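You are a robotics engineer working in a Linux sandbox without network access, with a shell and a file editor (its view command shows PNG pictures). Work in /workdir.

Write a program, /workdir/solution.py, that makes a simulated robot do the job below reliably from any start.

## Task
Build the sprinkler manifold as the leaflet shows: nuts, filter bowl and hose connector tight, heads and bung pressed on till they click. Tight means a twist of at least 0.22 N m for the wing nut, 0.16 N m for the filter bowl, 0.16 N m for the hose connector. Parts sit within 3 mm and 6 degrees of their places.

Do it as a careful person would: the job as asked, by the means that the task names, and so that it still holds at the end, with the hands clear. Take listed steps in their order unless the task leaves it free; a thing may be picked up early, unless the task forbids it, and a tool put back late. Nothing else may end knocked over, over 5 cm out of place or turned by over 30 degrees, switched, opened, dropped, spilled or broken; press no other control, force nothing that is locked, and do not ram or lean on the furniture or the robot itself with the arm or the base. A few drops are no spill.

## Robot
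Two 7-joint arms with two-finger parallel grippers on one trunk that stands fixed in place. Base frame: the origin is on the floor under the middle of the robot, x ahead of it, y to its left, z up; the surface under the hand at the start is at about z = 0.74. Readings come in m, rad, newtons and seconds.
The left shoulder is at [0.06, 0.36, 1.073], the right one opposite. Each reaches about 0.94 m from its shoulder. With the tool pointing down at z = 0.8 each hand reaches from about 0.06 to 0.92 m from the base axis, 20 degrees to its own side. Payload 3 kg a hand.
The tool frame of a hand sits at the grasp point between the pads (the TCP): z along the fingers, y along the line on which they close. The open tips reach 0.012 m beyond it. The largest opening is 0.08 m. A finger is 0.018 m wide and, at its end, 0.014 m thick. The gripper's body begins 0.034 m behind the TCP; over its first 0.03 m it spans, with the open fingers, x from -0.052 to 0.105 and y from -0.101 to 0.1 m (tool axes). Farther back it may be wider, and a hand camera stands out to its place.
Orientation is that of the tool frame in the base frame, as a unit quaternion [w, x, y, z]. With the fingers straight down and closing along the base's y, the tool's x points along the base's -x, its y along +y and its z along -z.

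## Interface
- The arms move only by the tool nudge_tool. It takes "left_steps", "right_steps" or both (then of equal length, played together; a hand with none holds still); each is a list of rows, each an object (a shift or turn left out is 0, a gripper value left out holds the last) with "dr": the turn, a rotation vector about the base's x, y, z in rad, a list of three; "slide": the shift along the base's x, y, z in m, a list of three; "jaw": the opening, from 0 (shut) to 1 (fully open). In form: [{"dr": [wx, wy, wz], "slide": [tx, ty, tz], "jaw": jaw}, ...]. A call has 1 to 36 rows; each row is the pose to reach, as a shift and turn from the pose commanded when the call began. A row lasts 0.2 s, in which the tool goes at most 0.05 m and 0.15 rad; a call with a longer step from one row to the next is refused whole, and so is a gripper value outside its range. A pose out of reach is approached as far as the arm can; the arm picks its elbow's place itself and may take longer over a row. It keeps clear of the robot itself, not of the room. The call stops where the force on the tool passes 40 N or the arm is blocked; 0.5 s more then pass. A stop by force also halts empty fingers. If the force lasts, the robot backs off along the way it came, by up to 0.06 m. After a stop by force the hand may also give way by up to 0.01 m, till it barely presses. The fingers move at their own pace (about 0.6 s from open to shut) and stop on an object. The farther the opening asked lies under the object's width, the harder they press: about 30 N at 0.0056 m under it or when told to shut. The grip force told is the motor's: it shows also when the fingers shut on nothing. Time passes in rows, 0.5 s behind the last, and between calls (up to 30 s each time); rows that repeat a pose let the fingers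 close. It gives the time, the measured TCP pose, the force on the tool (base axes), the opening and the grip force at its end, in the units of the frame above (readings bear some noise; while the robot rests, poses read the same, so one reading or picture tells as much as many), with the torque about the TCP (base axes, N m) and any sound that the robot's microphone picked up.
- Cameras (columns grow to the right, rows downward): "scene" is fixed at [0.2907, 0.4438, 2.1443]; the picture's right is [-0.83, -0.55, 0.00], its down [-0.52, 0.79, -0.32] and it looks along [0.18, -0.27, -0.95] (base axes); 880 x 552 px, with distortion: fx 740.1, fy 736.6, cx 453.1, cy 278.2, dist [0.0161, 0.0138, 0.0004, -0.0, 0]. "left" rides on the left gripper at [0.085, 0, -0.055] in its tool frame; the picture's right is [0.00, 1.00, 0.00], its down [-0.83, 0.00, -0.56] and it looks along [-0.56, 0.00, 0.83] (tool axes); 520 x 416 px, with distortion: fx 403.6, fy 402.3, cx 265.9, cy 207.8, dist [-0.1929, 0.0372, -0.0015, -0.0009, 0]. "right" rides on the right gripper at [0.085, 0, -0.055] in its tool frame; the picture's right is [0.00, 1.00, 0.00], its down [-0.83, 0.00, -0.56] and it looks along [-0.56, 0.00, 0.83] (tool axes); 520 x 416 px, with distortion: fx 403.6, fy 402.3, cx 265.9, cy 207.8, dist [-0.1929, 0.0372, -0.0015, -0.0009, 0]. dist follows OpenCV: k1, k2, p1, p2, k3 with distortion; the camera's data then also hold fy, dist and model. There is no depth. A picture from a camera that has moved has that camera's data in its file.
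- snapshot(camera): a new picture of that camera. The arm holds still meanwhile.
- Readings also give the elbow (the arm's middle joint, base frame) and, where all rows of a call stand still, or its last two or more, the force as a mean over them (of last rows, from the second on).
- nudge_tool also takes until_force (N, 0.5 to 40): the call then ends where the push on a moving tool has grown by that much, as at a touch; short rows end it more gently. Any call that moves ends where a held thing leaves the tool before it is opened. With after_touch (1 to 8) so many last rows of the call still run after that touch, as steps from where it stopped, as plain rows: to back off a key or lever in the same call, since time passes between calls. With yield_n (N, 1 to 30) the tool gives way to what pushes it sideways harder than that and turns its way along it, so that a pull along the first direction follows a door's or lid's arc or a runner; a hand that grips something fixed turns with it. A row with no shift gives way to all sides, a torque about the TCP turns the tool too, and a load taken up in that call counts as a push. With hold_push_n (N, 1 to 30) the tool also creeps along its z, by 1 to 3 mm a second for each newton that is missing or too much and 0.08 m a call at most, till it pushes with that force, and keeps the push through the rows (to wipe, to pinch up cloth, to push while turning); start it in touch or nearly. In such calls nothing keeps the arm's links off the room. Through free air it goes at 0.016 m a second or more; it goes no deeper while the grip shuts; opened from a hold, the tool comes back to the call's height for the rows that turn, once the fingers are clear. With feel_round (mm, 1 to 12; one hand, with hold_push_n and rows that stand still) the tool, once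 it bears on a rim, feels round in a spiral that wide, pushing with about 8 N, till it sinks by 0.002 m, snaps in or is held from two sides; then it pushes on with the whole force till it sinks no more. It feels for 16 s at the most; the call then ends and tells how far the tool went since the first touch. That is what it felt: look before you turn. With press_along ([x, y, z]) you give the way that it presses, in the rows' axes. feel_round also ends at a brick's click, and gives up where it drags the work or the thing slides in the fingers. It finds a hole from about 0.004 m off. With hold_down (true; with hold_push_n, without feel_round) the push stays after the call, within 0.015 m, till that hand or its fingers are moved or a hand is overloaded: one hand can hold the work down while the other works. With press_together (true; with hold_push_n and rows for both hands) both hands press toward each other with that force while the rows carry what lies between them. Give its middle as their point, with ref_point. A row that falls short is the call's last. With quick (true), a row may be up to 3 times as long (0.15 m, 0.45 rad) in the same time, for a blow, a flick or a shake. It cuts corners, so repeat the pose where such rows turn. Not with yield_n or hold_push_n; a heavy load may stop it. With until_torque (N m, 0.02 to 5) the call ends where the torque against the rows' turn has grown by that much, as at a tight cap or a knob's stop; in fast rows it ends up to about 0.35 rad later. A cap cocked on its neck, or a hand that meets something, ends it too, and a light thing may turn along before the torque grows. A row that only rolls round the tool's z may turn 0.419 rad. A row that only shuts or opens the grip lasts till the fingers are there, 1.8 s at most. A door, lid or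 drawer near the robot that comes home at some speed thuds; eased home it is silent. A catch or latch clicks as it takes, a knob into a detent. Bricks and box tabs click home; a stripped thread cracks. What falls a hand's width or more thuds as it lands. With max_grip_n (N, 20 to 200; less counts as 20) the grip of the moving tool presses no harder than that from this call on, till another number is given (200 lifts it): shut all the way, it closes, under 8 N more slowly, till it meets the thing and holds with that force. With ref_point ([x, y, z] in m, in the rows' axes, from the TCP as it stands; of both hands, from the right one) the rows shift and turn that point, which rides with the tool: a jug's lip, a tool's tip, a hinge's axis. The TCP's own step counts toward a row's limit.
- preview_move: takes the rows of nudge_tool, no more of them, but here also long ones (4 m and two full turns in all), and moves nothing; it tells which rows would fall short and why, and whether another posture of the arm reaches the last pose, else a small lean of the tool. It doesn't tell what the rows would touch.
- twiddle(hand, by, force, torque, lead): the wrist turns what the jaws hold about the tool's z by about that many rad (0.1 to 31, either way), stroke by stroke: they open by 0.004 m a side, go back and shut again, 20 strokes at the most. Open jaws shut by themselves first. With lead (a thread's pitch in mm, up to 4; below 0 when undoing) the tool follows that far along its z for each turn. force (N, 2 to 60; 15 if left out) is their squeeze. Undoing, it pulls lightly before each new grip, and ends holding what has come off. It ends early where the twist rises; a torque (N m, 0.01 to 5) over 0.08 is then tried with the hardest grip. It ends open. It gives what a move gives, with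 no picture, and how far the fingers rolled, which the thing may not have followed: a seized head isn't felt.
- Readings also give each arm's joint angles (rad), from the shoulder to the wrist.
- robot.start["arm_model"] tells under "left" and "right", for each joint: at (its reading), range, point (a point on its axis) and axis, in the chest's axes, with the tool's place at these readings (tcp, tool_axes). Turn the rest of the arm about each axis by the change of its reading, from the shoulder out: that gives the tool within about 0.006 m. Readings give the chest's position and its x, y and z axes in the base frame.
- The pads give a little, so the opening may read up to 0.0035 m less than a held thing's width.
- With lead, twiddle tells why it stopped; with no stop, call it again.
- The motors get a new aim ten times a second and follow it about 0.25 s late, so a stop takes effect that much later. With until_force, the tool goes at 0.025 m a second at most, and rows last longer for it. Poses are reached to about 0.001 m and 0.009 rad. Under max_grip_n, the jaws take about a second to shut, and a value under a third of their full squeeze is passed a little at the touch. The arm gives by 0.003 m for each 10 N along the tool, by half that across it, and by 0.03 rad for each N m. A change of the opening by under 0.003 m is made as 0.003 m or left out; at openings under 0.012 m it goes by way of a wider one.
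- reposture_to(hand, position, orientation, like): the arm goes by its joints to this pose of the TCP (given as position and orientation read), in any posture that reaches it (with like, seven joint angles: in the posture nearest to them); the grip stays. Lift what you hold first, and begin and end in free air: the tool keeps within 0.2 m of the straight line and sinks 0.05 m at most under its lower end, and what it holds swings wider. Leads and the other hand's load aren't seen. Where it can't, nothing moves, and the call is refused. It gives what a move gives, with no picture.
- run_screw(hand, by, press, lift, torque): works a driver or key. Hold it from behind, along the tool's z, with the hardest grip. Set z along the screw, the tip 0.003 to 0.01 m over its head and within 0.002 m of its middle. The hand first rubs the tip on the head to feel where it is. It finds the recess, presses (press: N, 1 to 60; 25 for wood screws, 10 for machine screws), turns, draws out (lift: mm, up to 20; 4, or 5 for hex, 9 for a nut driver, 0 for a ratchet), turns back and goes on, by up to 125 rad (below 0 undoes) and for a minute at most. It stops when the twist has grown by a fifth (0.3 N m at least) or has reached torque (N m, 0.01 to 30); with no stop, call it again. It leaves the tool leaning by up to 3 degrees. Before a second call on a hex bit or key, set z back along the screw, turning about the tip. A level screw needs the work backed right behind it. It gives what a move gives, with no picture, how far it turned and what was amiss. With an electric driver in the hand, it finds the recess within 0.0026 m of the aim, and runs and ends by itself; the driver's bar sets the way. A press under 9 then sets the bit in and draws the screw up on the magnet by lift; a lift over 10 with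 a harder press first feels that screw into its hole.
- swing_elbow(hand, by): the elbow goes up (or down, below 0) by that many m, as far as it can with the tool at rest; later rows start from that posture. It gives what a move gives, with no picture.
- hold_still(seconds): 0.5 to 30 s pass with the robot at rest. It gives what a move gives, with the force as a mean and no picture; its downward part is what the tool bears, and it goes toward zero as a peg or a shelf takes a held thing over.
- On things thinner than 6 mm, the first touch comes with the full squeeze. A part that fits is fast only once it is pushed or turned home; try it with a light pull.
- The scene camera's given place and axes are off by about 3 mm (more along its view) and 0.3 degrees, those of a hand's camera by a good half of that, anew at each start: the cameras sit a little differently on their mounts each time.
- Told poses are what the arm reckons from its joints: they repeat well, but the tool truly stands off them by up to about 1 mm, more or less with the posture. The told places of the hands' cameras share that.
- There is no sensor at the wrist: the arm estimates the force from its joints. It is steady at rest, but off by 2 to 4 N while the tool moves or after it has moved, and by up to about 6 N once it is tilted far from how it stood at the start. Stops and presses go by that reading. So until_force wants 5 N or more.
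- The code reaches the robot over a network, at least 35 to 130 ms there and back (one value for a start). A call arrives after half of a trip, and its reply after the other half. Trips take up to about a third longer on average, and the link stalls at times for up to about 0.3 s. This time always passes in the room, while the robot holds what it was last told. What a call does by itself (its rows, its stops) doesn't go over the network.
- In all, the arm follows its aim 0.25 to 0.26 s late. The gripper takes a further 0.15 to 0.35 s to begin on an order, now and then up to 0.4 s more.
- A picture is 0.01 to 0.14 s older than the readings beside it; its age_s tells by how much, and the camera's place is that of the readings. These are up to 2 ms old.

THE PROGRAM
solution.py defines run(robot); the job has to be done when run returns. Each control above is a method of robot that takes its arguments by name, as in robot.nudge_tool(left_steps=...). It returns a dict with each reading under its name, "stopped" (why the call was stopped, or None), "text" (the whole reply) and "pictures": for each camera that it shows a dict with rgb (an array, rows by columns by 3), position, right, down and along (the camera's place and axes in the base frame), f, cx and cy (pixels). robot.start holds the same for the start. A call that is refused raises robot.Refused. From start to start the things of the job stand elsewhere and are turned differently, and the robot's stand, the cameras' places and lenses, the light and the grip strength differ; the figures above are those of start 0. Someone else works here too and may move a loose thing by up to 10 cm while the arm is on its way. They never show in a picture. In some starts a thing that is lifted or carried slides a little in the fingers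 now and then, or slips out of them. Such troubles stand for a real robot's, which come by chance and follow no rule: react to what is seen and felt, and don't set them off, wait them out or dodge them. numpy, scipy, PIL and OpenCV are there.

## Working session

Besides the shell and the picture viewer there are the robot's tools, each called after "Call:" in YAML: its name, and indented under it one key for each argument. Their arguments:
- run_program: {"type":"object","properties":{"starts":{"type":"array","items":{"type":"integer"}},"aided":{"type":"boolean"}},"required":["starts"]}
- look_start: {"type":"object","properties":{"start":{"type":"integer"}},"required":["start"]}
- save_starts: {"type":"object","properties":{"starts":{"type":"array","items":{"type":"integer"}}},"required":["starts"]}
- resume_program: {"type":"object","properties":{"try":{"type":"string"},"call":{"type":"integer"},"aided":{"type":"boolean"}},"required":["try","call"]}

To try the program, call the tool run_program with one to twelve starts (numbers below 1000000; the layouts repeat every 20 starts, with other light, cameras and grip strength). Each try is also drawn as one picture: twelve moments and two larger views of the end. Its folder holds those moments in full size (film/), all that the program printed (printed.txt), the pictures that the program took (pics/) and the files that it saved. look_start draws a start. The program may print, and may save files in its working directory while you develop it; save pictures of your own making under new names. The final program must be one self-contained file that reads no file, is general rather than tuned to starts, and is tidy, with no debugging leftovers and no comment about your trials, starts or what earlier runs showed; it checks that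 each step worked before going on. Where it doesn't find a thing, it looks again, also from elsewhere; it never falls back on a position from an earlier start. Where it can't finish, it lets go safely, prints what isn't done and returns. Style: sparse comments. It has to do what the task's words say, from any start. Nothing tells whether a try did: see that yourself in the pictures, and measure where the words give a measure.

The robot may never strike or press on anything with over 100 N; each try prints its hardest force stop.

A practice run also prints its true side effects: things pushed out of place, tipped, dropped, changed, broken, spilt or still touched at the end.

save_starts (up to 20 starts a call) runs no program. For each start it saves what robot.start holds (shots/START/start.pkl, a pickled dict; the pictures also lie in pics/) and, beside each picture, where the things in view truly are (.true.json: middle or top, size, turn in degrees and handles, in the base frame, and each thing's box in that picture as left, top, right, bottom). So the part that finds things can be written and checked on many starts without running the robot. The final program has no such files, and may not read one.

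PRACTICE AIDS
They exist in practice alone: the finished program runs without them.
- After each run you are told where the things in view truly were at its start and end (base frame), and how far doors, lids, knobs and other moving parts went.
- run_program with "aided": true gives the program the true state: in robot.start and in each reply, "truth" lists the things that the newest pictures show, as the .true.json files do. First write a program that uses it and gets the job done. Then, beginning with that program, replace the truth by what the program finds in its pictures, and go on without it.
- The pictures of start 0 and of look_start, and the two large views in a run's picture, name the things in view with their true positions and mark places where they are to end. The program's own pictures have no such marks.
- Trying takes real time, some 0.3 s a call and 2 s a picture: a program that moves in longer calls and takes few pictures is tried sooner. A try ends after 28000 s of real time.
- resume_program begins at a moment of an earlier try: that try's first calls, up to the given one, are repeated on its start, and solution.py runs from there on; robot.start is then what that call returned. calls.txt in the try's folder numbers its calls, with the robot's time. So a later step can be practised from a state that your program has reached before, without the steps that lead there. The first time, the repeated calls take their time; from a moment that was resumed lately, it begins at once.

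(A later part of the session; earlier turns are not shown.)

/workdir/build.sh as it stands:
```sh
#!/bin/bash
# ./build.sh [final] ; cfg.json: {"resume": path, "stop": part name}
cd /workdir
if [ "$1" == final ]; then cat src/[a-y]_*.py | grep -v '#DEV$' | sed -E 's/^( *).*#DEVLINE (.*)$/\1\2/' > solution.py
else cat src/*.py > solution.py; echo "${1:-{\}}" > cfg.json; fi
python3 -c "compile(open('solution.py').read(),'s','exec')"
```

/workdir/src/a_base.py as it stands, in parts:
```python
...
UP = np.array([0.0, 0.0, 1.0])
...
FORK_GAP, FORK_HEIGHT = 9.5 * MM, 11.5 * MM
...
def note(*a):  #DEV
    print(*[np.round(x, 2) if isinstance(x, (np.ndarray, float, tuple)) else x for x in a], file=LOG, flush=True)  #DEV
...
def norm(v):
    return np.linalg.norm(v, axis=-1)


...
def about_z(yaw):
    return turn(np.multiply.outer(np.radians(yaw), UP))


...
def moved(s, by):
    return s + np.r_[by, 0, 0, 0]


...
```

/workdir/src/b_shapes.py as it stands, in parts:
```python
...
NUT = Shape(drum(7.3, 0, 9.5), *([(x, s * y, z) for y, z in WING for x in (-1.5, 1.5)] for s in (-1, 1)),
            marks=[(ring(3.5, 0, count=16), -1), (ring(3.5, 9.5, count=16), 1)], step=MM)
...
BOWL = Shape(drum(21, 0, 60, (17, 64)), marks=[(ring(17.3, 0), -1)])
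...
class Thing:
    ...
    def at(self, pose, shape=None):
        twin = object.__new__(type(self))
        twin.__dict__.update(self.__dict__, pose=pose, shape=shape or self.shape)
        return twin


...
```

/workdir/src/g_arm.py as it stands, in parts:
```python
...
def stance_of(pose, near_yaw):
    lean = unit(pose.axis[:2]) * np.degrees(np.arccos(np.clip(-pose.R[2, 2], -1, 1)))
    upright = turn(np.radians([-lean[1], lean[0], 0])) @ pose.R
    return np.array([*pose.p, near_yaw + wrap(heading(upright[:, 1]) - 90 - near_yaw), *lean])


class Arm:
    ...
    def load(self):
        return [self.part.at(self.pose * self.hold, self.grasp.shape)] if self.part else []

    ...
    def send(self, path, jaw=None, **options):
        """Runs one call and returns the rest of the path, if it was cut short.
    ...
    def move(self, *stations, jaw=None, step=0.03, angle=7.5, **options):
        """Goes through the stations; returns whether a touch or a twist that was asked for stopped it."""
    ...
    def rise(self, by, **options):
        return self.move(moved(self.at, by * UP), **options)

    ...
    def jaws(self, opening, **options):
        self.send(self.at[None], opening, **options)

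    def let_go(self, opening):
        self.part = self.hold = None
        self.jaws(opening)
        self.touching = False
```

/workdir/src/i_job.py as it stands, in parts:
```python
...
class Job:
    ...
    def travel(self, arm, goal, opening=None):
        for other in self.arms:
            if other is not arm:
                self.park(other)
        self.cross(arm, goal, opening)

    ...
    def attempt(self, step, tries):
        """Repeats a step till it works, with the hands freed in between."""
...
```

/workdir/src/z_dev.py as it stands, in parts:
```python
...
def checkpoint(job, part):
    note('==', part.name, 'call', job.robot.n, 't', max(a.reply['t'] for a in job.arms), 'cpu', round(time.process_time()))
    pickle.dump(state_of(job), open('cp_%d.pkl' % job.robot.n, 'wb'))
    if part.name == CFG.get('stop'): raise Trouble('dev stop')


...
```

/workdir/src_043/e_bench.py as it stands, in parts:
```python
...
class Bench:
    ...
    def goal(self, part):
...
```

Call:
run_program:
  starts: [153,154,155,156,157,158,159,160,161,162]

```text
start 153: the program ran to its end; ended at 1704 s after 755 calls; force stops 0; side effects: none; picture: runs/048_start153/film.png
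truly, at the start (base frame, m): manifold pipe middle [0.616, 0.134, 0.775], turned -87.0 degrees; rubber grommet middle [0.672, -0.364, 0.763], turned -151.0 degrees; long riser middle [0.807, -0.196, 0.818], turned -85.0 degrees; rubber grommet middle [0.699, -0.227, 0.763], turned 72.0 degrees; short riser middle [0.793, -0.099, 0.792], turned -79.0 degrees; rubber grommet middle [0.703, -0.292, 0.763], turned 2.0 degrees; medium riser middle [0.801, -0.136, 0.808], turned -85.0 degrees; filter screen middle [0.625, 0.477, 0.779], turned 155.0 degrees; wing nut middle [0.755, 0.292, 0.759], turned -172.0 degrees; wing nut middle [0.578, 0.454, 0.759], turned -5.0 degrees; red sprinkler head middle [0.654, -0.103, 0.765], turned -178.0 degrees; green sprinkler head middle [0.624, -0.274, 0.765], turned -167.0 degrees; blue sprinkler head middle [0.728, -0.123, 0.765], turned -67.0 degrees; filter bowl middle [0.705, 0.386, 0.773], turned -5.0 degrees; hose connector middle [0.68, 0.319, 0.768], turned 5.0 degrees; flushing bung middle [0.745, 0.464, 0.765], turned 100.0 degrees
truly, at the end (base frame, m): manifold pipe middle [0.731, 0.092, 0.8], turned -84.0 degrees; rubber grommet middle [0.742, 0.114, 0.821], turned 128.0 degrees; long riser middle [0.741, 0.115, 0.874], turned -72.0 degrees; rubber grommet middle [0.752, 0.005, 0.821], turned 125.0 degrees; short riser middle [0.746, 0.06, 0.854], turned 24.0 degrees; rubber grommet middle [0.747, 0.06, 0.821], turned -83.0 degrees; medium riser middle [0.752, 0.005, 0.864], turned -100.0 degrees; wing nut middle [0.703, 0.137, 0.792], turned -94.0 degrees; wing nut middle [0.712, 0.045, 0.792], turned 67.0 degrees; red sprinkler head middle [0.741, 0.115, 0.938], turned -163.0 degrees; green sprinkler head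 middle [0.746, 0.06, 0.898], turned 58.0 degrees; blue sprinkler head middle [0.752, 0.005, 0.918], turned -68.0 degrees; filter bowl middle [0.735, 0.174, 0.845], turned 6.0 degrees; hose connector middle [0.73, 0.231, 0.833], turned 120.0 degrees; flushing bung middle [0.757, -0.045, 0.822], turned 161.0 degrees

start 154: the program ran to its end; ended at 1675 s after 743 calls; force stops 0; side effects: none; picture: runs/048_start154/film.png
truly, at the start (base frame, m): manifold pipe middle [0.653, 0.045, 0.775], turned 87.0 degrees; rubber grommet middle [0.602, -0.326, 0.763], turned 68.0 degrees; long riser middle [0.831, -0.252, 0.818], turned -91.0 degrees; rubber grommet middle [0.658, -0.321, 0.763], turned -89.0 degrees; short riser middle [0.88, -0.381, 0.792], turned 113.0 degrees; rubber grommet middle [0.658, -0.378, 0.763], turned -60.0 degrees; medium riser middle [0.833, -0.192, 0.808], turned -91.0 degrees; filter screen middle [0.621, 0.34, 0.779], turned -46.0 degrees; wing nut middle [0.655, 0.426, 0.759], turned -3.0 degrees; wing nut middle [0.697, 0.249, 0.759], turned -79.0 degrees; red sprinkler head middle [0.688, -0.263, 0.765], turned 86.0 degrees; green sprinkler head middle [0.676, -0.193, 0.765], turned -70.0 degrees; blue sprinkler head middle [0.607, -0.163, 0.765], turned 168.0 degrees; filter bowl middle [0.65, 0.267, 0.773], turned 179.0 degrees; hose connector middle [0.813, 0.293, 0.768], turned 168.0 degrees; flushing bung middle [0.878, 0.408, 0.765], turned -51.0 degrees
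truly, at the end (base frame, m): manifold pipe middle [0.789, 0.042, 0.8], turned -91.0 degrees; rubber grommet middle [0.802, 0.064, 0.821], turned -11.0 degrees; long riser middle [0.802, 0.063, 0.874], turned -121.0 degrees; rubber grommet middle [0.801, -0.047, 0.821], turned 160.0 degrees; short riser middle [0.801, 0.009, 0.854], turned 142.0 degrees; rubber grommet middle [0.801, 0.009, 0.821], turned -176.0 degrees; medium riser middle [0.801, -0.047, 0.864], turned -105.0 degrees; wing nut middle [0.767, 0.09, 0.792], turned -115.0 degrees; wing nut middle [0.765, -0.002, 0.792], turned 67.0 degrees; red sprinkler head middle [0.802, 0.063, 0.938], turned 11.0 degrees; green sprinkler head middle [0.801, 0.009, 0.898], turned -175.0 degrees; blue sprinkler head middle [0.801, -0.047, 0.918], turned -43.0 degrees; filter bowl middle [0.803, 0.123, 0.845], turned 124.0 degrees; hose connector middle [0.804, 0.181, 0.833], turned 92.0 degrees; flushing bung middle [0.799, -0.097, 0.822], turned -75.0 degrees

start 155: the program ran to its end; ended at 1819 s after 803 calls; force stops 0; side effects: none; picture: runs/048_start155/film.png
truly, at the start (base frame, m): manifold pipe middle [0.649, 0.114, 0.775], turned -90.0 degrees; rubber grommet middle [0.769, -0.312, 0.763], turned -70.0 degrees; long riser middle [0.83, -0.181, 0.818], turned -90.0 degrees; rubber grommet middle [0.617, -0.309, 0.763], turned -91.0 degrees; short riser middle [0.598, -0.163, 0.792], turned 93.0 degrees; rubber grommet middle [0.843, -0.298, 0.763], turned 22.0 degrees; medium riser middle [0.83, -0.121, 0.808], turned -90.0 degrees; filter screen middle [0.722, 0.489, 0.779], turned -109.0 degrees; wing nut middle [0.718, 0.141, 0.759], turned -97.0 degrees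; wing nut middle [0.649, 0.465, 0.759], turned -55.0 degrees; red sprinkler head middle [0.919, -0.275, 0.765], turned -13.0 degrees; green sprinkler head middle [0.779, -0.086, 0.765], turned 92.0 degrees; blue sprinkler head middle [0.607, -0.261, 0.765], turned 79.0 degrees; filter bowl middle [0.782, 0.481, 0.773], turned 19.0 degrees; hose connector middle [0.793, 0.355, 0.768], turned -41.0 degrees; flushing bung middle [0.668, 0.521, 0.765], turned 147.0 degrees
truly, at the end (base frame, m): manifold pipe middle [0.783, 0.113, 0.8], turned -90.0 degrees; rubber grommet middle [0.796, 0.134, 0.821], turned -110.0 degrees; long riser middle [0.796, 0.134, 0.874], turned -15.0 degrees; rubber grommet middle [0.796, 0.024, 0.821], turned 159.0 degrees; short riser middle [0.796, 0.079, 0.854], turned 121.0 degrees; rubber grommet middle [0.796, 0.079, 0.821], turned 107.0 degrees; medium riser middle [0.796, 0.025, 0.864], turned -120.0 degrees; wing nut middle [0.76, 0.16, 0.792], turned 60.0 degrees; wing nut middle [0.76, 0.068, 0.792], turned -115.0 degrees; red sprinkler head middle [0.796, 0.134, 0.938], turned -13.0 degrees; green sprinkler head middle [0.796, 0.079, 0.898], turned 17.0 degrees; blue sprinkler head middle [0.796, 0.025, 0.918], turned 94.0 degrees; filter bowl middle [0.796, 0.194, 0.845], turned 94.0 degrees; hose connector middle [0.796, 0.252, 0.833], turned 122.0 degrees; flushing bung middle [0.795, -0.026, 0.822], turned -138.0 degrees

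start 156: the program ran to its end; ended at 1624 s after 725 calls; force stops 0; side effects: none; picture: runs/048_start156/film.png
truly, at the start (base frame, m): manifold pipe middle [0.521, 0.153, 0.775], turned -86.0 degrees; rubber grommet middle [0.614, -0.057, 0.763], turned -81.0 degrees; long riser middle [0.721, -0.129, 0.818], turned -86.0 degrees; rubber grommet middle [0.68, -0.284, 0.763], turned 81.0 degrees; short riser middle [0.514, -0.129, 0.792], turned 146.0 degrees; rubber grommet middle [0.502, -0.183, 0.763], turned 54.0 degrees; medium riser middle [0.718, -0.069, 0.808], turned -86.0 degrees; filter screen middle [0.723, 0.535, 0.779], turned -73.0 degrees; wing nut middle [0.674, 0.583, 0.759], turned 37.0 degrees; wing nut middle [0.591, 0.402, 0.759], turned 150.0 degrees; red sprinkler head middle [0.635, -0.234, 0.765], turned -139.0 degrees; green sprinkler head middle [0.759, -0.26, 0.765], turned 171.0 degrees; blue sprinkler head middle [0.799, -0.211, 0.765], turned -137.0 degrees; filter bowl middle [0.471, 0.512, 0.773], turned -44.0 degrees; hose connector middle [0.669, 0.386, 0.768], turned 138.0 degrees; flushing bung middle [0.512, 0.413, 0.765], turned -100.0 degrees
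truly, at the end (base frame, m): manifold pipe middle [0.656, 0.162, 0.8], turned -86.0 degrees; rubber grommet middle [0.674, 0.073, 0.821], turned -121.0 degrees; long riser middle [0.667, 0.184, 0.874], turned 3.0 degrees; rubber grommet middle [0.667, 0.184, 0.821], turned -4.0 degrees; short riser middle [0.671, 0.128, 0.854], turned 180.0 degrees; rubber grommet middle [0.671, 0.129, 0.821], turned 83.0 degrees; medium riser middle [0.674, 0.073, 0.864], turned -104.0 degrees; wing nut middle [0.635, 0.115, 0.792], turned -113.0 degrees; wing nut middle [0.628, 0.207, 0.792], turned 89.0 degrees; red sprinkler head middle [0.667, 0.184, 0.938], turned 101.0 degrees; green sprinkler head middle [0.671, 0.128, 0.898], turned -158.0 degrees; blue sprinkler head middle [0.674, 0.073, 0.918], turned -123.0 degrees; filter bowl middle [0.663, 0.244, 0.845], turned -15.0 degrees; hose connector middle [0.659, 0.301, 0.833], turned -45.0 degrees; flushing bung middle [0.677, 0.024, 0.822], turned -130.0 degrees

start 157: the program ran to its end; ended at 1826 s after 826 calls; force stops 0; side effects: none; picture: runs/048_start157/film.png
truly, at the start (base frame, m): manifold pipe middle [0.671, -0.072, 0.775], turned -95.0 degrees; rubber grommet middle [0.7, -0.281, 0.763], turned -119.0 degrees; long riser middle [0.825, -0.382, 0.818], turned -95.0 degrees; rubber grommet middle [0.753, -0.357, 0.763], turned 178.0 degrees; short riser middle [0.863, -0.498, 0.792], turned -27.0 degrees; rubber grommet middle [0.647, -0.357, 0.763], turned -116.0 degrees; medium riser middle [0.831, -0.322, 0.808], turned -95.0 degrees; filter screen middle [0.811, 0.12, 0.779], turned 47.0 degrees; wing nut middle [0.717, 0.141, 0.759], turned -65.0 degrees; wing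 nut middle [0.67, 0.157, 0.759], turned 123.0 degrees; red sprinkler head middle [0.623, -0.517, 0.765], turned 22.0 degrees; green sprinkler head middle [0.763, -0.516, 0.765], turned 148.0 degrees; blue sprinkler head middle [0.695, -0.388, 0.765], turned 74.0 degrees; filter bowl middle [0.847, 0.32, 0.773], turned 7.0 degrees; hose connector middle [0.782, 0.334, 0.768], turned -46.0 degrees; flushing bung middle [0.664, 0.246, 0.765], turned 78.0 degrees
truly, at the end (base frame, m): manifold pipe middle [0.804, -0.084, 0.8], turned -95.0 degrees; rubber grommet middle [0.819, -0.065, 0.821], turned 137.0 degrees; long riser middle [0.819, -0.065, 0.874], turned -81.0 degrees; rubber grommet middle [0.814, -0.119, 0.821], turned -172.0 degrees; short riser middle [0.813, -0.119, 0.854], turned 0.0 degrees; rubber grommet middle [0.809, -0.174, 0.821], turned -68.0 degrees; medium riser middle [0.808, -0.174, 0.864], turned -124.0 degrees; wing nut middle [0.777, -0.127, 0.792], turned -112.0 degrees; wing nut middle [0.785, -0.035, 0.792], turned -113.0 degrees; red sprinkler head middle [0.819, -0.065, 0.938], turned -143.0 degrees; green sprinkler head middle [0.813, -0.119, 0.898], turned 178.0 degrees; blue sprinkler head middle [0.808, -0.174, 0.918], turned 89.0 degrees; filter bowl middle [0.823, -0.005, 0.845], turned 121.0 degrees; hose connector middle [0.828, 0.053, 0.833], turned 31.0 degrees; flushing bung middle [0.804, -0.224, 0.822], turned 108.0 degrees

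start 158: the program ran to its end; ended at 1673 s after 750 calls; force stops 0; side effects: none; picture: runs/048_start158/film.png
truly, at the start (base frame, m): manifold pipe middle [0.574, 0.127, 0.775], turned 96.0 degrees; rubber grommet middle [0.685, -0.122, 0.763], turned -17.0 degrees; long riser middle [0.767, -0.186, 0.818], turned -88.0 degrees; rubber grommet middle [0.618, -0.154, 0.763], turned -137.0 degrees; short riser middle [0.778, -0.285, 0.792], turned -100.0 degrees; rubber grommet middle [0.549, -0.194, 0.763], turned 171.0 degrees; medium riser middle [0.765, -0.126, 0.808], turned -88.0 degrees; filter screen middle [0.72, 0.423, 0.779], turned -114.0 degrees; wing nut middle [0.706, 0.337, 0.759], turned -98.0 degrees; wing nut middle [0.548, 0.352, 0.759], turned -178.0 degrees; red sprinkler head middle [0.803, -0.329, 0.765], turned 42.0 degrees; green sprinkler head middle [0.841, -0.263, 0.765], turned 85.0 degrees; blue sprinkler head middle [0.571, -0.335, 0.765], turned -93.0 degrees; filter bowl middle [0.582, 0.443, 0.773], turned 14.0 degrees; hose connector middle [0.716, 0.491, 0.768], turned -168.0 degrees; flushing bung middle [0.798, 0.507, 0.765], turned 62.0 degrees
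truly, at the end (base frame, m): manifold pipe middle [0.708, 0.105, 0.8], turned -88.0 degrees; rubber grommet middle [0.72, 0.127, 0.821], turned -18.0 degrees; rubber grommet middle [0.722, 0.071, 0.821], turned -123.0 degrees; short riser middle [0.722, 0.071, 0.854], turned -102.0 degrees; rubber grommet middle [0.724, 0.016, 0.821], turned 165.0 degrees; medium riser middle [0.725, 0.017, 0.864], turned -105.0 degrees; wing nut middle [0.686, 0.06, 0.792], turned 67.0 degrees; wing nut middle [0.683, 0.152, 0.792], turned -101.0 degrees; red sprinkler head middle [0.72, 0.127, 0.938], turned 133.0 degrees; green sprinkler head middle [0.722, 0.071, 0.898], turned 115.0 degrees; blue sprinkler head middle [0.725, 0.017, 0.918], turned -138.0 degrees; filter bowl middle [0.718, 0.187, 0.845], turned -27.0 degrees; hose connector middle [0.716, 0.245, 0.833], turned 107.0 degrees; flushing bung middle [0.726, -0.033, 0.822], turned 16.0 degrees

start 159: the program ran to its end; ended at 1652 s after 723 calls; force stops 0; side effects: none; picture: runs/048_start159/film.png
truly, at the start (base frame, m): manifold pipe middle [0.519, 0.035, 0.775], turned -89.0 degrees; rubber grommet middle [0.556, -0.373, 0.763], turned -95.0 degrees; long riser middle [0.708, -0.255, 0.818], turned -89.0 degrees; rubber grommet middle [0.643, -0.329, 0.763], turned -172.0 degrees; short riser middle [0.645, -0.244, 0.792], turned -155.0 degrees; rubber grommet middle [0.554, -0.17, 0.763], turned -151.0 degrees; medium riser middle [0.707, -0.195, 0.808], turned -89.0 degrees; filter screen middle [0.482, 0.365, 0.779], turned -28.0 degrees; wing nut middle [0.733, 0.44, 0.759], turned 17.0 degrees; wing nut middle [0.493, 0.3, 0.759], turned 164.0 degrees; red sprinkler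 head middle [0.735, -0.384, 0.765], turned -174.0 degrees; green sprinkler head middle [0.504, -0.347, 0.765], turned 74.0 degrees; blue sprinkler head middle [0.495, -0.186, 0.765], turned 176.0 degrees; filter bowl middle [0.622, 0.327, 0.773], turned -143.0 degrees; hose connector middle [0.62, 0.421, 0.768], turned 86.0 degrees; flushing bung middle [0.525, 0.246, 0.765], turned 5.0 degrees
truly, at the end (base frame, m): manifold pipe middle [0.654, 0.038, 0.8], turned -89.0 degrees; rubber grommet middle [0.666, 0.06, 0.821], turned -143.0 degrees; long riser middle [0.666, 0.06, 0.874], turned -75.0 degrees; rubber grommet middle [0.669, -0.051, 0.821], turned -158.0 degrees; short riser middle [0.668, 0.003, 0.854], turned -155.0 degrees; rubber grommet middle [0.668, 0.003, 0.821], turned -141.0 degrees; medium riser middle [0.669, -0.051, 0.864], turned -104.0 degrees; wing nut middle [0.628, 0.084, 0.792], turned -103.0 degrees; wing nut middle [0.631, -0.008, 0.792], turned 68.0 degrees; red sprinkler head middle [0.666, 0.06, 0.938], turned -144.0 degrees; green sprinkler head middle [0.667, 0.003, 0.898], turned 135.0 degrees; blue sprinkler head middle [0.669, -0.051, 0.918], turned -167.0 degrees; filter bowl middle [0.664, 0.119, 0.845], turned 75.0 degrees; hose connector middle [0.663, 0.177, 0.833], turned -178.0 degrees; flushing bung middle [0.67, -0.101, 0.822], turned -44.0 degrees

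start 160: the program ran to its end; ended at 1715 s after 751 calls; force stops 0; side effects: none; picture: runs/048_start160/film.png
truly, at the start (base frame, m): manifold pipe middle [0.53, 0.013, 0.775], turned -96.0 degrees; rubber grommet middle [0.487, -0.171, 0.763], turned 161.0 degrees; long riser middle [0.679, -0.3, 0.818], turned -96.0 degrees; rubber grommet middle [0.53, -0.242, 0.763], turned -159.0 degrees; short riser middle [0.745, -0.403, 0.762], turned 50.0 degrees; rubber grommet middle [0.451, -0.335, 0.763], turned -150.0 degrees; medium riser middle [0.686, -0.24, 0.808], turned -96.0 degrees; filter screen middle [0.518, 0.237, 0.779], turned 4.0 degrees; wing nut middle [0.564, 0.304, 0.759], turned -125.0 degrees; wing nut middle [0.555, 0.368, 0.759], turned -53.0 degrees; red sprinkler head middle [0.598, -0.25, 0.765], turned -165.0 degrees; green sprinkler head middle [0.541, -0.177, 0.765], turned 154.0 degrees; blue sprinkler head middle [0.584, -0.091, 0.765], turned -14.0 degrees; filter bowl middle [0.687, 0.37, 0.773], turned -179.0 degrees; hose connector middle [0.754, 0.35, 0.768], turned 78.0 degrees; flushing bung middle [0.842, 0.352, 0.765], turned 54.0 degrees
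truly, at the end (base frame, m): manifold pipe middle [0.664, -0.003, 0.8], turned -96.0 degrees; rubber grommet middle [0.668, -0.093, 0.821], turned 143.0 degrees; long riser middle [0.68, 0.016, 0.874], turned -68.0 degrees; rubber grommet middle [0.673, -0.038, 0.821], turned -158.0 degrees; short riser middle [0.673, -0.038, 0.854], turned 45.0 degrees; rubber grommet middle [0.68, 0.016, 0.821], turned -45.0 degrees; medium riser middle [0.667, -0.093, 0.864], turned -110.0 degrees; wing nut middle [0.636, -0.045, 0.792], turned 68.0 degrees; wing nut middle [0.646, 0.047, 0.792], turned -128.0 degrees; red sprinkler head middle [0.68, 0.016, 0.938], turned -150.0 degrees; green sprinkler head middle [0.673, -0.038, 0.898], turned 168.0 degrees; blue sprinkler head middle [0.668, -0.093, 0.919], turned -28.0 degrees; filter bowl middle [0.686, 0.076, 0.845], turned 61.0 degrees; hose connector middle [0.692, 0.134, 0.833], turned 30.0 degrees; flushing bung middle [0.662, -0.142, 0.822], turned 9.0 degrees

start 161: the program ran to its end; ended at 1899 s after 806 calls; force stops 0; side effects: none; picture: runs/048_start161/film.png
truly, at the start (base frame, m): manifold pipe middle [0.636, 0.055, 0.775], turned -95.0 degrees; rubber grommet middle [0.635, -0.311, 0.763], turned 27.0 degrees; long riser middle [0.794, -0.252, 0.818], turned -95.0 degrees; rubber grommet middle [0.721, -0.339, 0.763], turned 71.0 degrees; short riser middle [0.653, -0.361, 0.792], turned -56.0 degrees; rubber grommet middle [0.589, -0.358, 0.763], turned -22.0 degrees; medium riser middle [0.798, -0.193, 0.808], turned -95.0 degrees; filter screen middle [0.698, 0.373, 0.779], turned -52.0 degrees; wing nut middle [0.708, 0.322, 0.759], turned 70.0 degrees; wing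 nut middle [0.852, 0.427, 0.759], turned 63.0 degrees; red sprinkler head middle [0.571, -0.157, 0.765], turned 77.0 degrees; green sprinkler head middle [0.571, -0.235, 0.765], turned 148.0 degrees; blue sprinkler head middle [0.569, -0.294, 0.765], turned 141.0 degrees; filter bowl middle [0.811, 0.358, 0.773], turned -37.0 degrees; hose connector middle [0.788, 0.299, 0.768], turned -2.0 degrees; flushing bung middle [0.634, 0.248, 0.765], turned 3.0 degrees
truly, at the end (base frame, m): manifold pipe middle [0.769, 0.045, 0.8], turned -94.0 degrees; rubber grommet middle [0.775, -0.045, 0.821], turned 4.0 degrees; long riser middle [0.783, 0.065, 0.874], turned -138.0 degrees; rubber grommet middle [0.783, 0.065, 0.821], turned 82.0 degrees; short riser middle [0.778, 0.011, 0.854], turned 110.0 degrees; rubber grommet middle [0.778, 0.011, 0.821], turned -138.0 degrees; medium riser middle [0.775, -0.045, 0.864], turned -107.0 degrees; wing nut middle [0.749, 0.093, 0.792], turned 68.0 degrees; wing nut middle [0.742, 0.001, 0.792], turned -109.0 degrees; red sprinkler head middle [0.783, 0.065, 0.938], turned 107.0 degrees; green sprinkler head middle [0.778, 0.011, 0.898], turned 103.0 degrees; blue sprinkler head middle [0.775, -0.045, 0.918], turned -99.0 degrees; filter bowl middle [0.787, 0.124, 0.845], turned -116.0 degrees; hose connector middle [0.791, 0.182, 0.833], turned 75.0 degrees; flushing bung middle [0.771, -0.095, 0.822], turned -120.0 degrees
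Trouble: the right wing nut slipped out of the hand
Trouble: the right wing nut slipped out of the hand
Trouble: the medium riser's grommet slipped out of the hand

start 162: the program ran to its end; ended at 1979 s after 897 calls; force stops 1, the hardest at 40 N; side effects: none; picture: runs/048_start162/film.png
truly, at the start (base frame, m): manifold pipe middle [0.477, 0.055, 0.775], turned 93.0 degrees; rubber grommet middle [0.561, -0.08, 0.763], turned 93.0 degrees; long riser middle [0.704, -0.174, 0.818], turned -85.0 degrees; rubber grommet middle [0.702, -0.297, 0.763], turned -38.0 degrees; short riser middle [0.653, -0.174, 0.792], turned 69.0 degrees; rubber grommet middle [0.504, -0.322, 0.763], turned -56.0 degrees; medium riser middle [0.699, -0.115, 0.808], turned -85.0 degrees; filter screen middle [0.443, 0.311, 0.779], turned 134.0 degrees; wing nut middle [0.55, 0.091, 0.759], turned -51.0 degrees; wing nut middle [0.551, 0.377, 0.759], turned -63.0 degrees; red sprinkler head middle [0.624, -0.315, 0.765], turned -86.0 degrees; green sprinkler head middle [0.55, -0.272, 0.765], turned 177.0 degrees; blue sprinkler head middle [0.604, -0.123, 0.765], turned -85.0 degrees; filter bowl middle [0.726, 0.503, 0.773], turned 41.0 degrees; hose connector middle [0.621, 0.368, 0.768], turned -128.0 degrees; flushing bung middle [0.535, 0.472, 0.765], turned 100.0 degrees
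truly, at the end (base frame, m): manifold pipe middle [0.632, 0.115, 0.8], turned -85.0 degrees; rubber grommet middle [0.648, 0.082, 0.821], turned 84.0 degrees; long riser middle [0.642, 0.136, 0.874], turned -56.0 degrees; rubber grommet middle [0.652, 0.028, 0.821], turned -67.0 degrees; short riser middle [0.647, 0.082, 0.854], turned 53.0 degrees; rubber grommet middle [0.643, 0.136, 0.821], turned 66.0 degrees; medium riser middle [0.652, 0.028, 0.864], turned -103.0 degrees; wing nut middle [0.612, 0.068, 0.792], turned 72.0 degrees; wing nut middle [0.604, 0.16, 0.792], turned 74.0 degrees; red sprinkler head middle [0.642, 0.137, 0.938], turned -40.0 degrees; green sprinkler head middle [0.648, 0.082, 0.898], turned -92.0 degrees; blue sprinkler head middle [0.652, 0.028, 0.918], turned -55.0 degrees; filter bowl middle [0.637, 0.197, 0.845], turned -58.0 degrees; hose connector middle [0.632, 0.254, 0.833], turned 104.0 degrees; flushing bung middle [0.656, -0.023, 0.822], turned 55.0 degrees
Trouble: the left wing nut is not where it was
Trouble: the right wing nut is not in the grip (13.0 mm)
Trouble: the right wing nut is not where it was
Trouble: the right wing nut slipped out of the hand
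Trouble: the right wing nut is not in the grip (12.3 mm)
Trouble: the right wing nut is not in the grip (12.3 mm)
Trouble: the right wing nut is not in the grip (12.7 mm)
Trouble: the right wing nut is not in the grip (0.0 mm)
```

```bash
cd /workdir; cat x6.py; python3 - <<'E'
import json,glob
f=glob.glob('/workdir/shots/3/pics/*scene.true.json')[0]
d=json.load(open(f)); print(str(d)[:700])
E
grep -h -A0 'fork.*True' runs/045_start13[3-6]/log.txt | cut -c1-100; grep -h 'turned.*True' runs/045_start13[356]/log.txt | cut -c1-100
```

```text
import traceback
T0=time.time(); LIMIT=CFG.get('minutes',24)*60
_ga=Counted.__getattr__
class Over(BaseException): pass
def _limited(self,name):
    if time.time()-T0>LIMIT: note('TIME',self.n); raise SystemExit
    return _ga(self,name)
Counted.__getattr__=_limited
def experiment(job):
    B=job.bench; n=int(os.getcwd().split('start')[-1])
    exec(CFG.get('vary',''),globals(),{'n':n,'G':globals()})
    job.attempt(job.begin,2)
    first=CFG.get('first',{}).get(str(n),CFG.get("from",1))
    for p in [B.pipe]+B.parts[first:CFG.get("last")]:
        job.checkpoint(p)
        try: job.attempt(partial(job.mount,p),6)
        except Exception: note('!!CRASH',traceback.format_exc()[-700:]); job.troubled=True
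        if not p.done: note('!!FAILED',p.name)
    note('wall',round((time.time()-T0)/60,1))
{'time_s': 0.0, 'things': [{'name': 'manifold pipe', 'centre': [0.5, 0.001, 0.775], 'size': [0.312, 0.071, 0.046], 'yaw': -95.0, 'tilt': 0, 'foot_top_z': [0.752, 0.798], 'box': [303, 249, 442, 367]}, {'name': 'rubber grommet', 'centre': [0.45, -0.403, 0.763], 'size': [0.029, 0.029, 0.023], 'yaw': -4.0, 'tilt': 0, 'foot_top_z': [0.752, 0.775], 'box': [544, 462, 570, 491]}, {'name': 'long riser', 'centre': [0.655, -0.308, 0.818], 'size': [0.024, 0.024, 0.12], 'yaw': -95.0, 'tilt': 0, 'foot_top_z': [0.758, 0.878], 'box': [580, 288, 602, 354]}, {'name': 'rubber grommet', 'centre': [0.427, -0.283, 0.763], 'size': [0.029, 0.029, 0.023], 'yaw': -141.0, 'tilt': 0, 'foot_top_z': [0.752, 0.775], 'box'
  fork 147.0 -1.01 67.83 True -0.49 [ 1.2 -0.3  1.1]
  fork 147.0 -1.01 63.58 True -0.5 [ 3.4 -1.  -0.3]
--
  fork 142.0 0.38 -33.6 True -0.31 [ 0.3 -1.3 -0.7]
  fork 142.0 0.38 -43.04 True -0.42 [ 0.3 -1.6 -0.1]
--
  fork 57.0 -1.96 -139.6 True -0.55 [ 0.2  1.1 -1.5]
--
  fork 57.0 -1.96 -138.73 True -0.47 [-1.4 -0.3  0.3]
--
  fork 137.0 0.19 39.85 True -0.1 [2.2 2.3 3.4]
  fork 137.0 0.19 47.94 True -0.5 [1.2 1.5 4.3]
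--
  fork 67.0 -0.83 -128.62 True -0.38 [-0.1 -0.7  0.2]
--
  fork 67.0 -0.83 -128.21 True -0.4 [-0.7  0.7  0. ]
--
  fork 147.0 0.29 -32.02 True 0.04 [-11.2  -1.7   8.7]
--
  fork 52.57 0.14 25.54 True -0.5 [ 0.7 -0.3  2.1]
--
  fork 52.57 0.14 25.17 True -0.39 [ 0.3 -1.4 -0.3]
--
  fork 157.0 -0.96 66.33 True 0.13 [ 1.9 -2.3 -0.2]
  fork 157.0 -0.96 53.28 True -0.24 [ 1.  -0.7 -1. ]
--
  fork 152.0 0.01 44.4 True -0.13 [2.3 4.3 1.2]
  fork 152.0 0.01 45.33 True -0.11 [ 3.2 -1.6  2.1]
  turned 1078.91 True -0.17 [ 1.   0.2 -1.3] 43.0
  turned 1081.82 True -0.05 [ 1.9  1.1 -0.2] 42.6
  turned 1077.26 True -0.25 [ 0.1 -0.5 -1.8] 30.6
  turned 1079.88 True -0.02 [ 0.5 -0.4 -0.8] 30.1
  turned 1078.44 True -0.14 [1.5 0.2 0.4] 42.8
  turned 1080.32 True -0.29 [ 0.6 -0.1  0.1] 42.4
  turned 1084.72 True -0.15 [-0.5  0.2  1.4] 30.6
  turned 1086.36 True -0.13 [-1.2  0.3  1.7] 30.4
  turned 1084.61 True 0.16 [-0.3  0.7 -0.3] 41.5
  turned 1089.38 True 0.03 [0.5 0.6 0.1] 41.5
  turned 1080.92 True -0.12 [-1.6 -1.   0.1] 30.2
  turned 1082.51 True -0.16 [0.9 0.8 0.7] 30.2
```

```bash
cd /workdir && cat > x9.py <<'E'
import traceback
_mv=Arm.move
def mv(self,*a,**k):
    r=_mv(self,*a,**k)
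    if r and 'until_torque' in k: self.last_twist=np.r_[a[-1][:3] if len(a)==1 else self.at[:3],self.at[3:]]; note('   TXT',self.stopped[:200])
    return r
Arm.move=mv
def truth(job,arm,part):
    r=job.robot.snapshot(camera=arm.side); T=r['truth']; T=T['things'] if isinstance(T,dict) and 'things' in T else T
    if isinstance(T,dict): T=[t for v in T.values() for t in (v['things'] if isinstance(v,dict) else v)]
    g=job.bench.goal(part).p
    T=[t for t in T if t['name'] in part.name and norm(np.array(t['centre'])[:2]-g[:2])<0.02]
    return (T[0]['yaw'],T[0]['centre'][2]) if T else None
def steps(job,arm,part,by,count,limit,tag,base):
    for k in range(count):
        s=arm.at.copy(); s[3]+=by
        if part.shape is not NUT and norm(s[4:])>3:
            g=job.bench.goal(part).p; R=about_z(by); s[:3]=g+R@(s[:3]-g); s[4:]=R[:2,:2]@s[4:]
        arm.send(np.array([s,s,s]))
        note('  M',tag,round(float(stance_of(arm.pose,s[3])[3]),1),round(float(arm.torque[2]),2),truth(job,arm,part),arm.force,round(arm.opening*1000,1),arm.stopped[:40])
        if abs(arm.torque[2]-base)>limit or arm.stopped: break
def measure(job,part):
    arm=next(a for a in job.arms if not a.parked); s=arm.last_twist.copy()
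    if part.shape is NUT:
        s[3]+=24
        job.travel(arm,moved(s,0.035*UP),FORK_GAP); arm.move(moved(s,0.002*UP),step=0.004,until_force=7); arm.move(s,step=0.001)
        arm.touching=True; base=arm.torque[2]; note('  M0',s,base,truth(job,arm,part))
        steps(job,arm,part,-3,16,0.85,'on',base); steps(job,arm,part,7,20,2,'off',base); steps(job,arm,part,-5,32,0.7,'again',base)
        steps(job,arm,part,7,4,2,'free',base)
        arm.touching=False; arm.rise(0.035); arm.jaws(0.04)
    else:
        w=0.042 if part.shape is BOWL else 0.031
        job.travel(arm,moved(s,0.04*UP),w+0.007); arm.move(s,step=0.005,until_force=11); arm.touching=True
        base=arm.torque[2]; note('  M0',s,base,truth(job,arm,part)); arm.jaws(0,max_grip_n=45)
        steps(job,arm,part,-1.5,10,0.7,'on',base); steps(job,arm,part,4,14,2,'off',base); steps(job,arm,part,-2.5,30,0.7,'again',base)
        arm.let_go(w+0.007); arm.rise(0.04)
def experiment(job):
    B=job.bench; n=int(os.getcwd().split('start')[-1])
    job.attempt(job.begin,2)
    for p in [B.parts[i] for i in CFG['which'][str(n)]]:
        job.checkpoint(p)
        job.attempt(partial(job.mount,p),6)
        if p.done and p is not B.pipe: job.attempt(partial(measure,job,p),1)
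E
./build.sh '{"exp":"x9.py","which":{"156":[0,1],"149":[0,1],"143":[0,2],"153":[0,2],"159":[0,4],"147":[0,4],"160":[0,6],"158":[0,6]}}'
```

```text
(no output)
```

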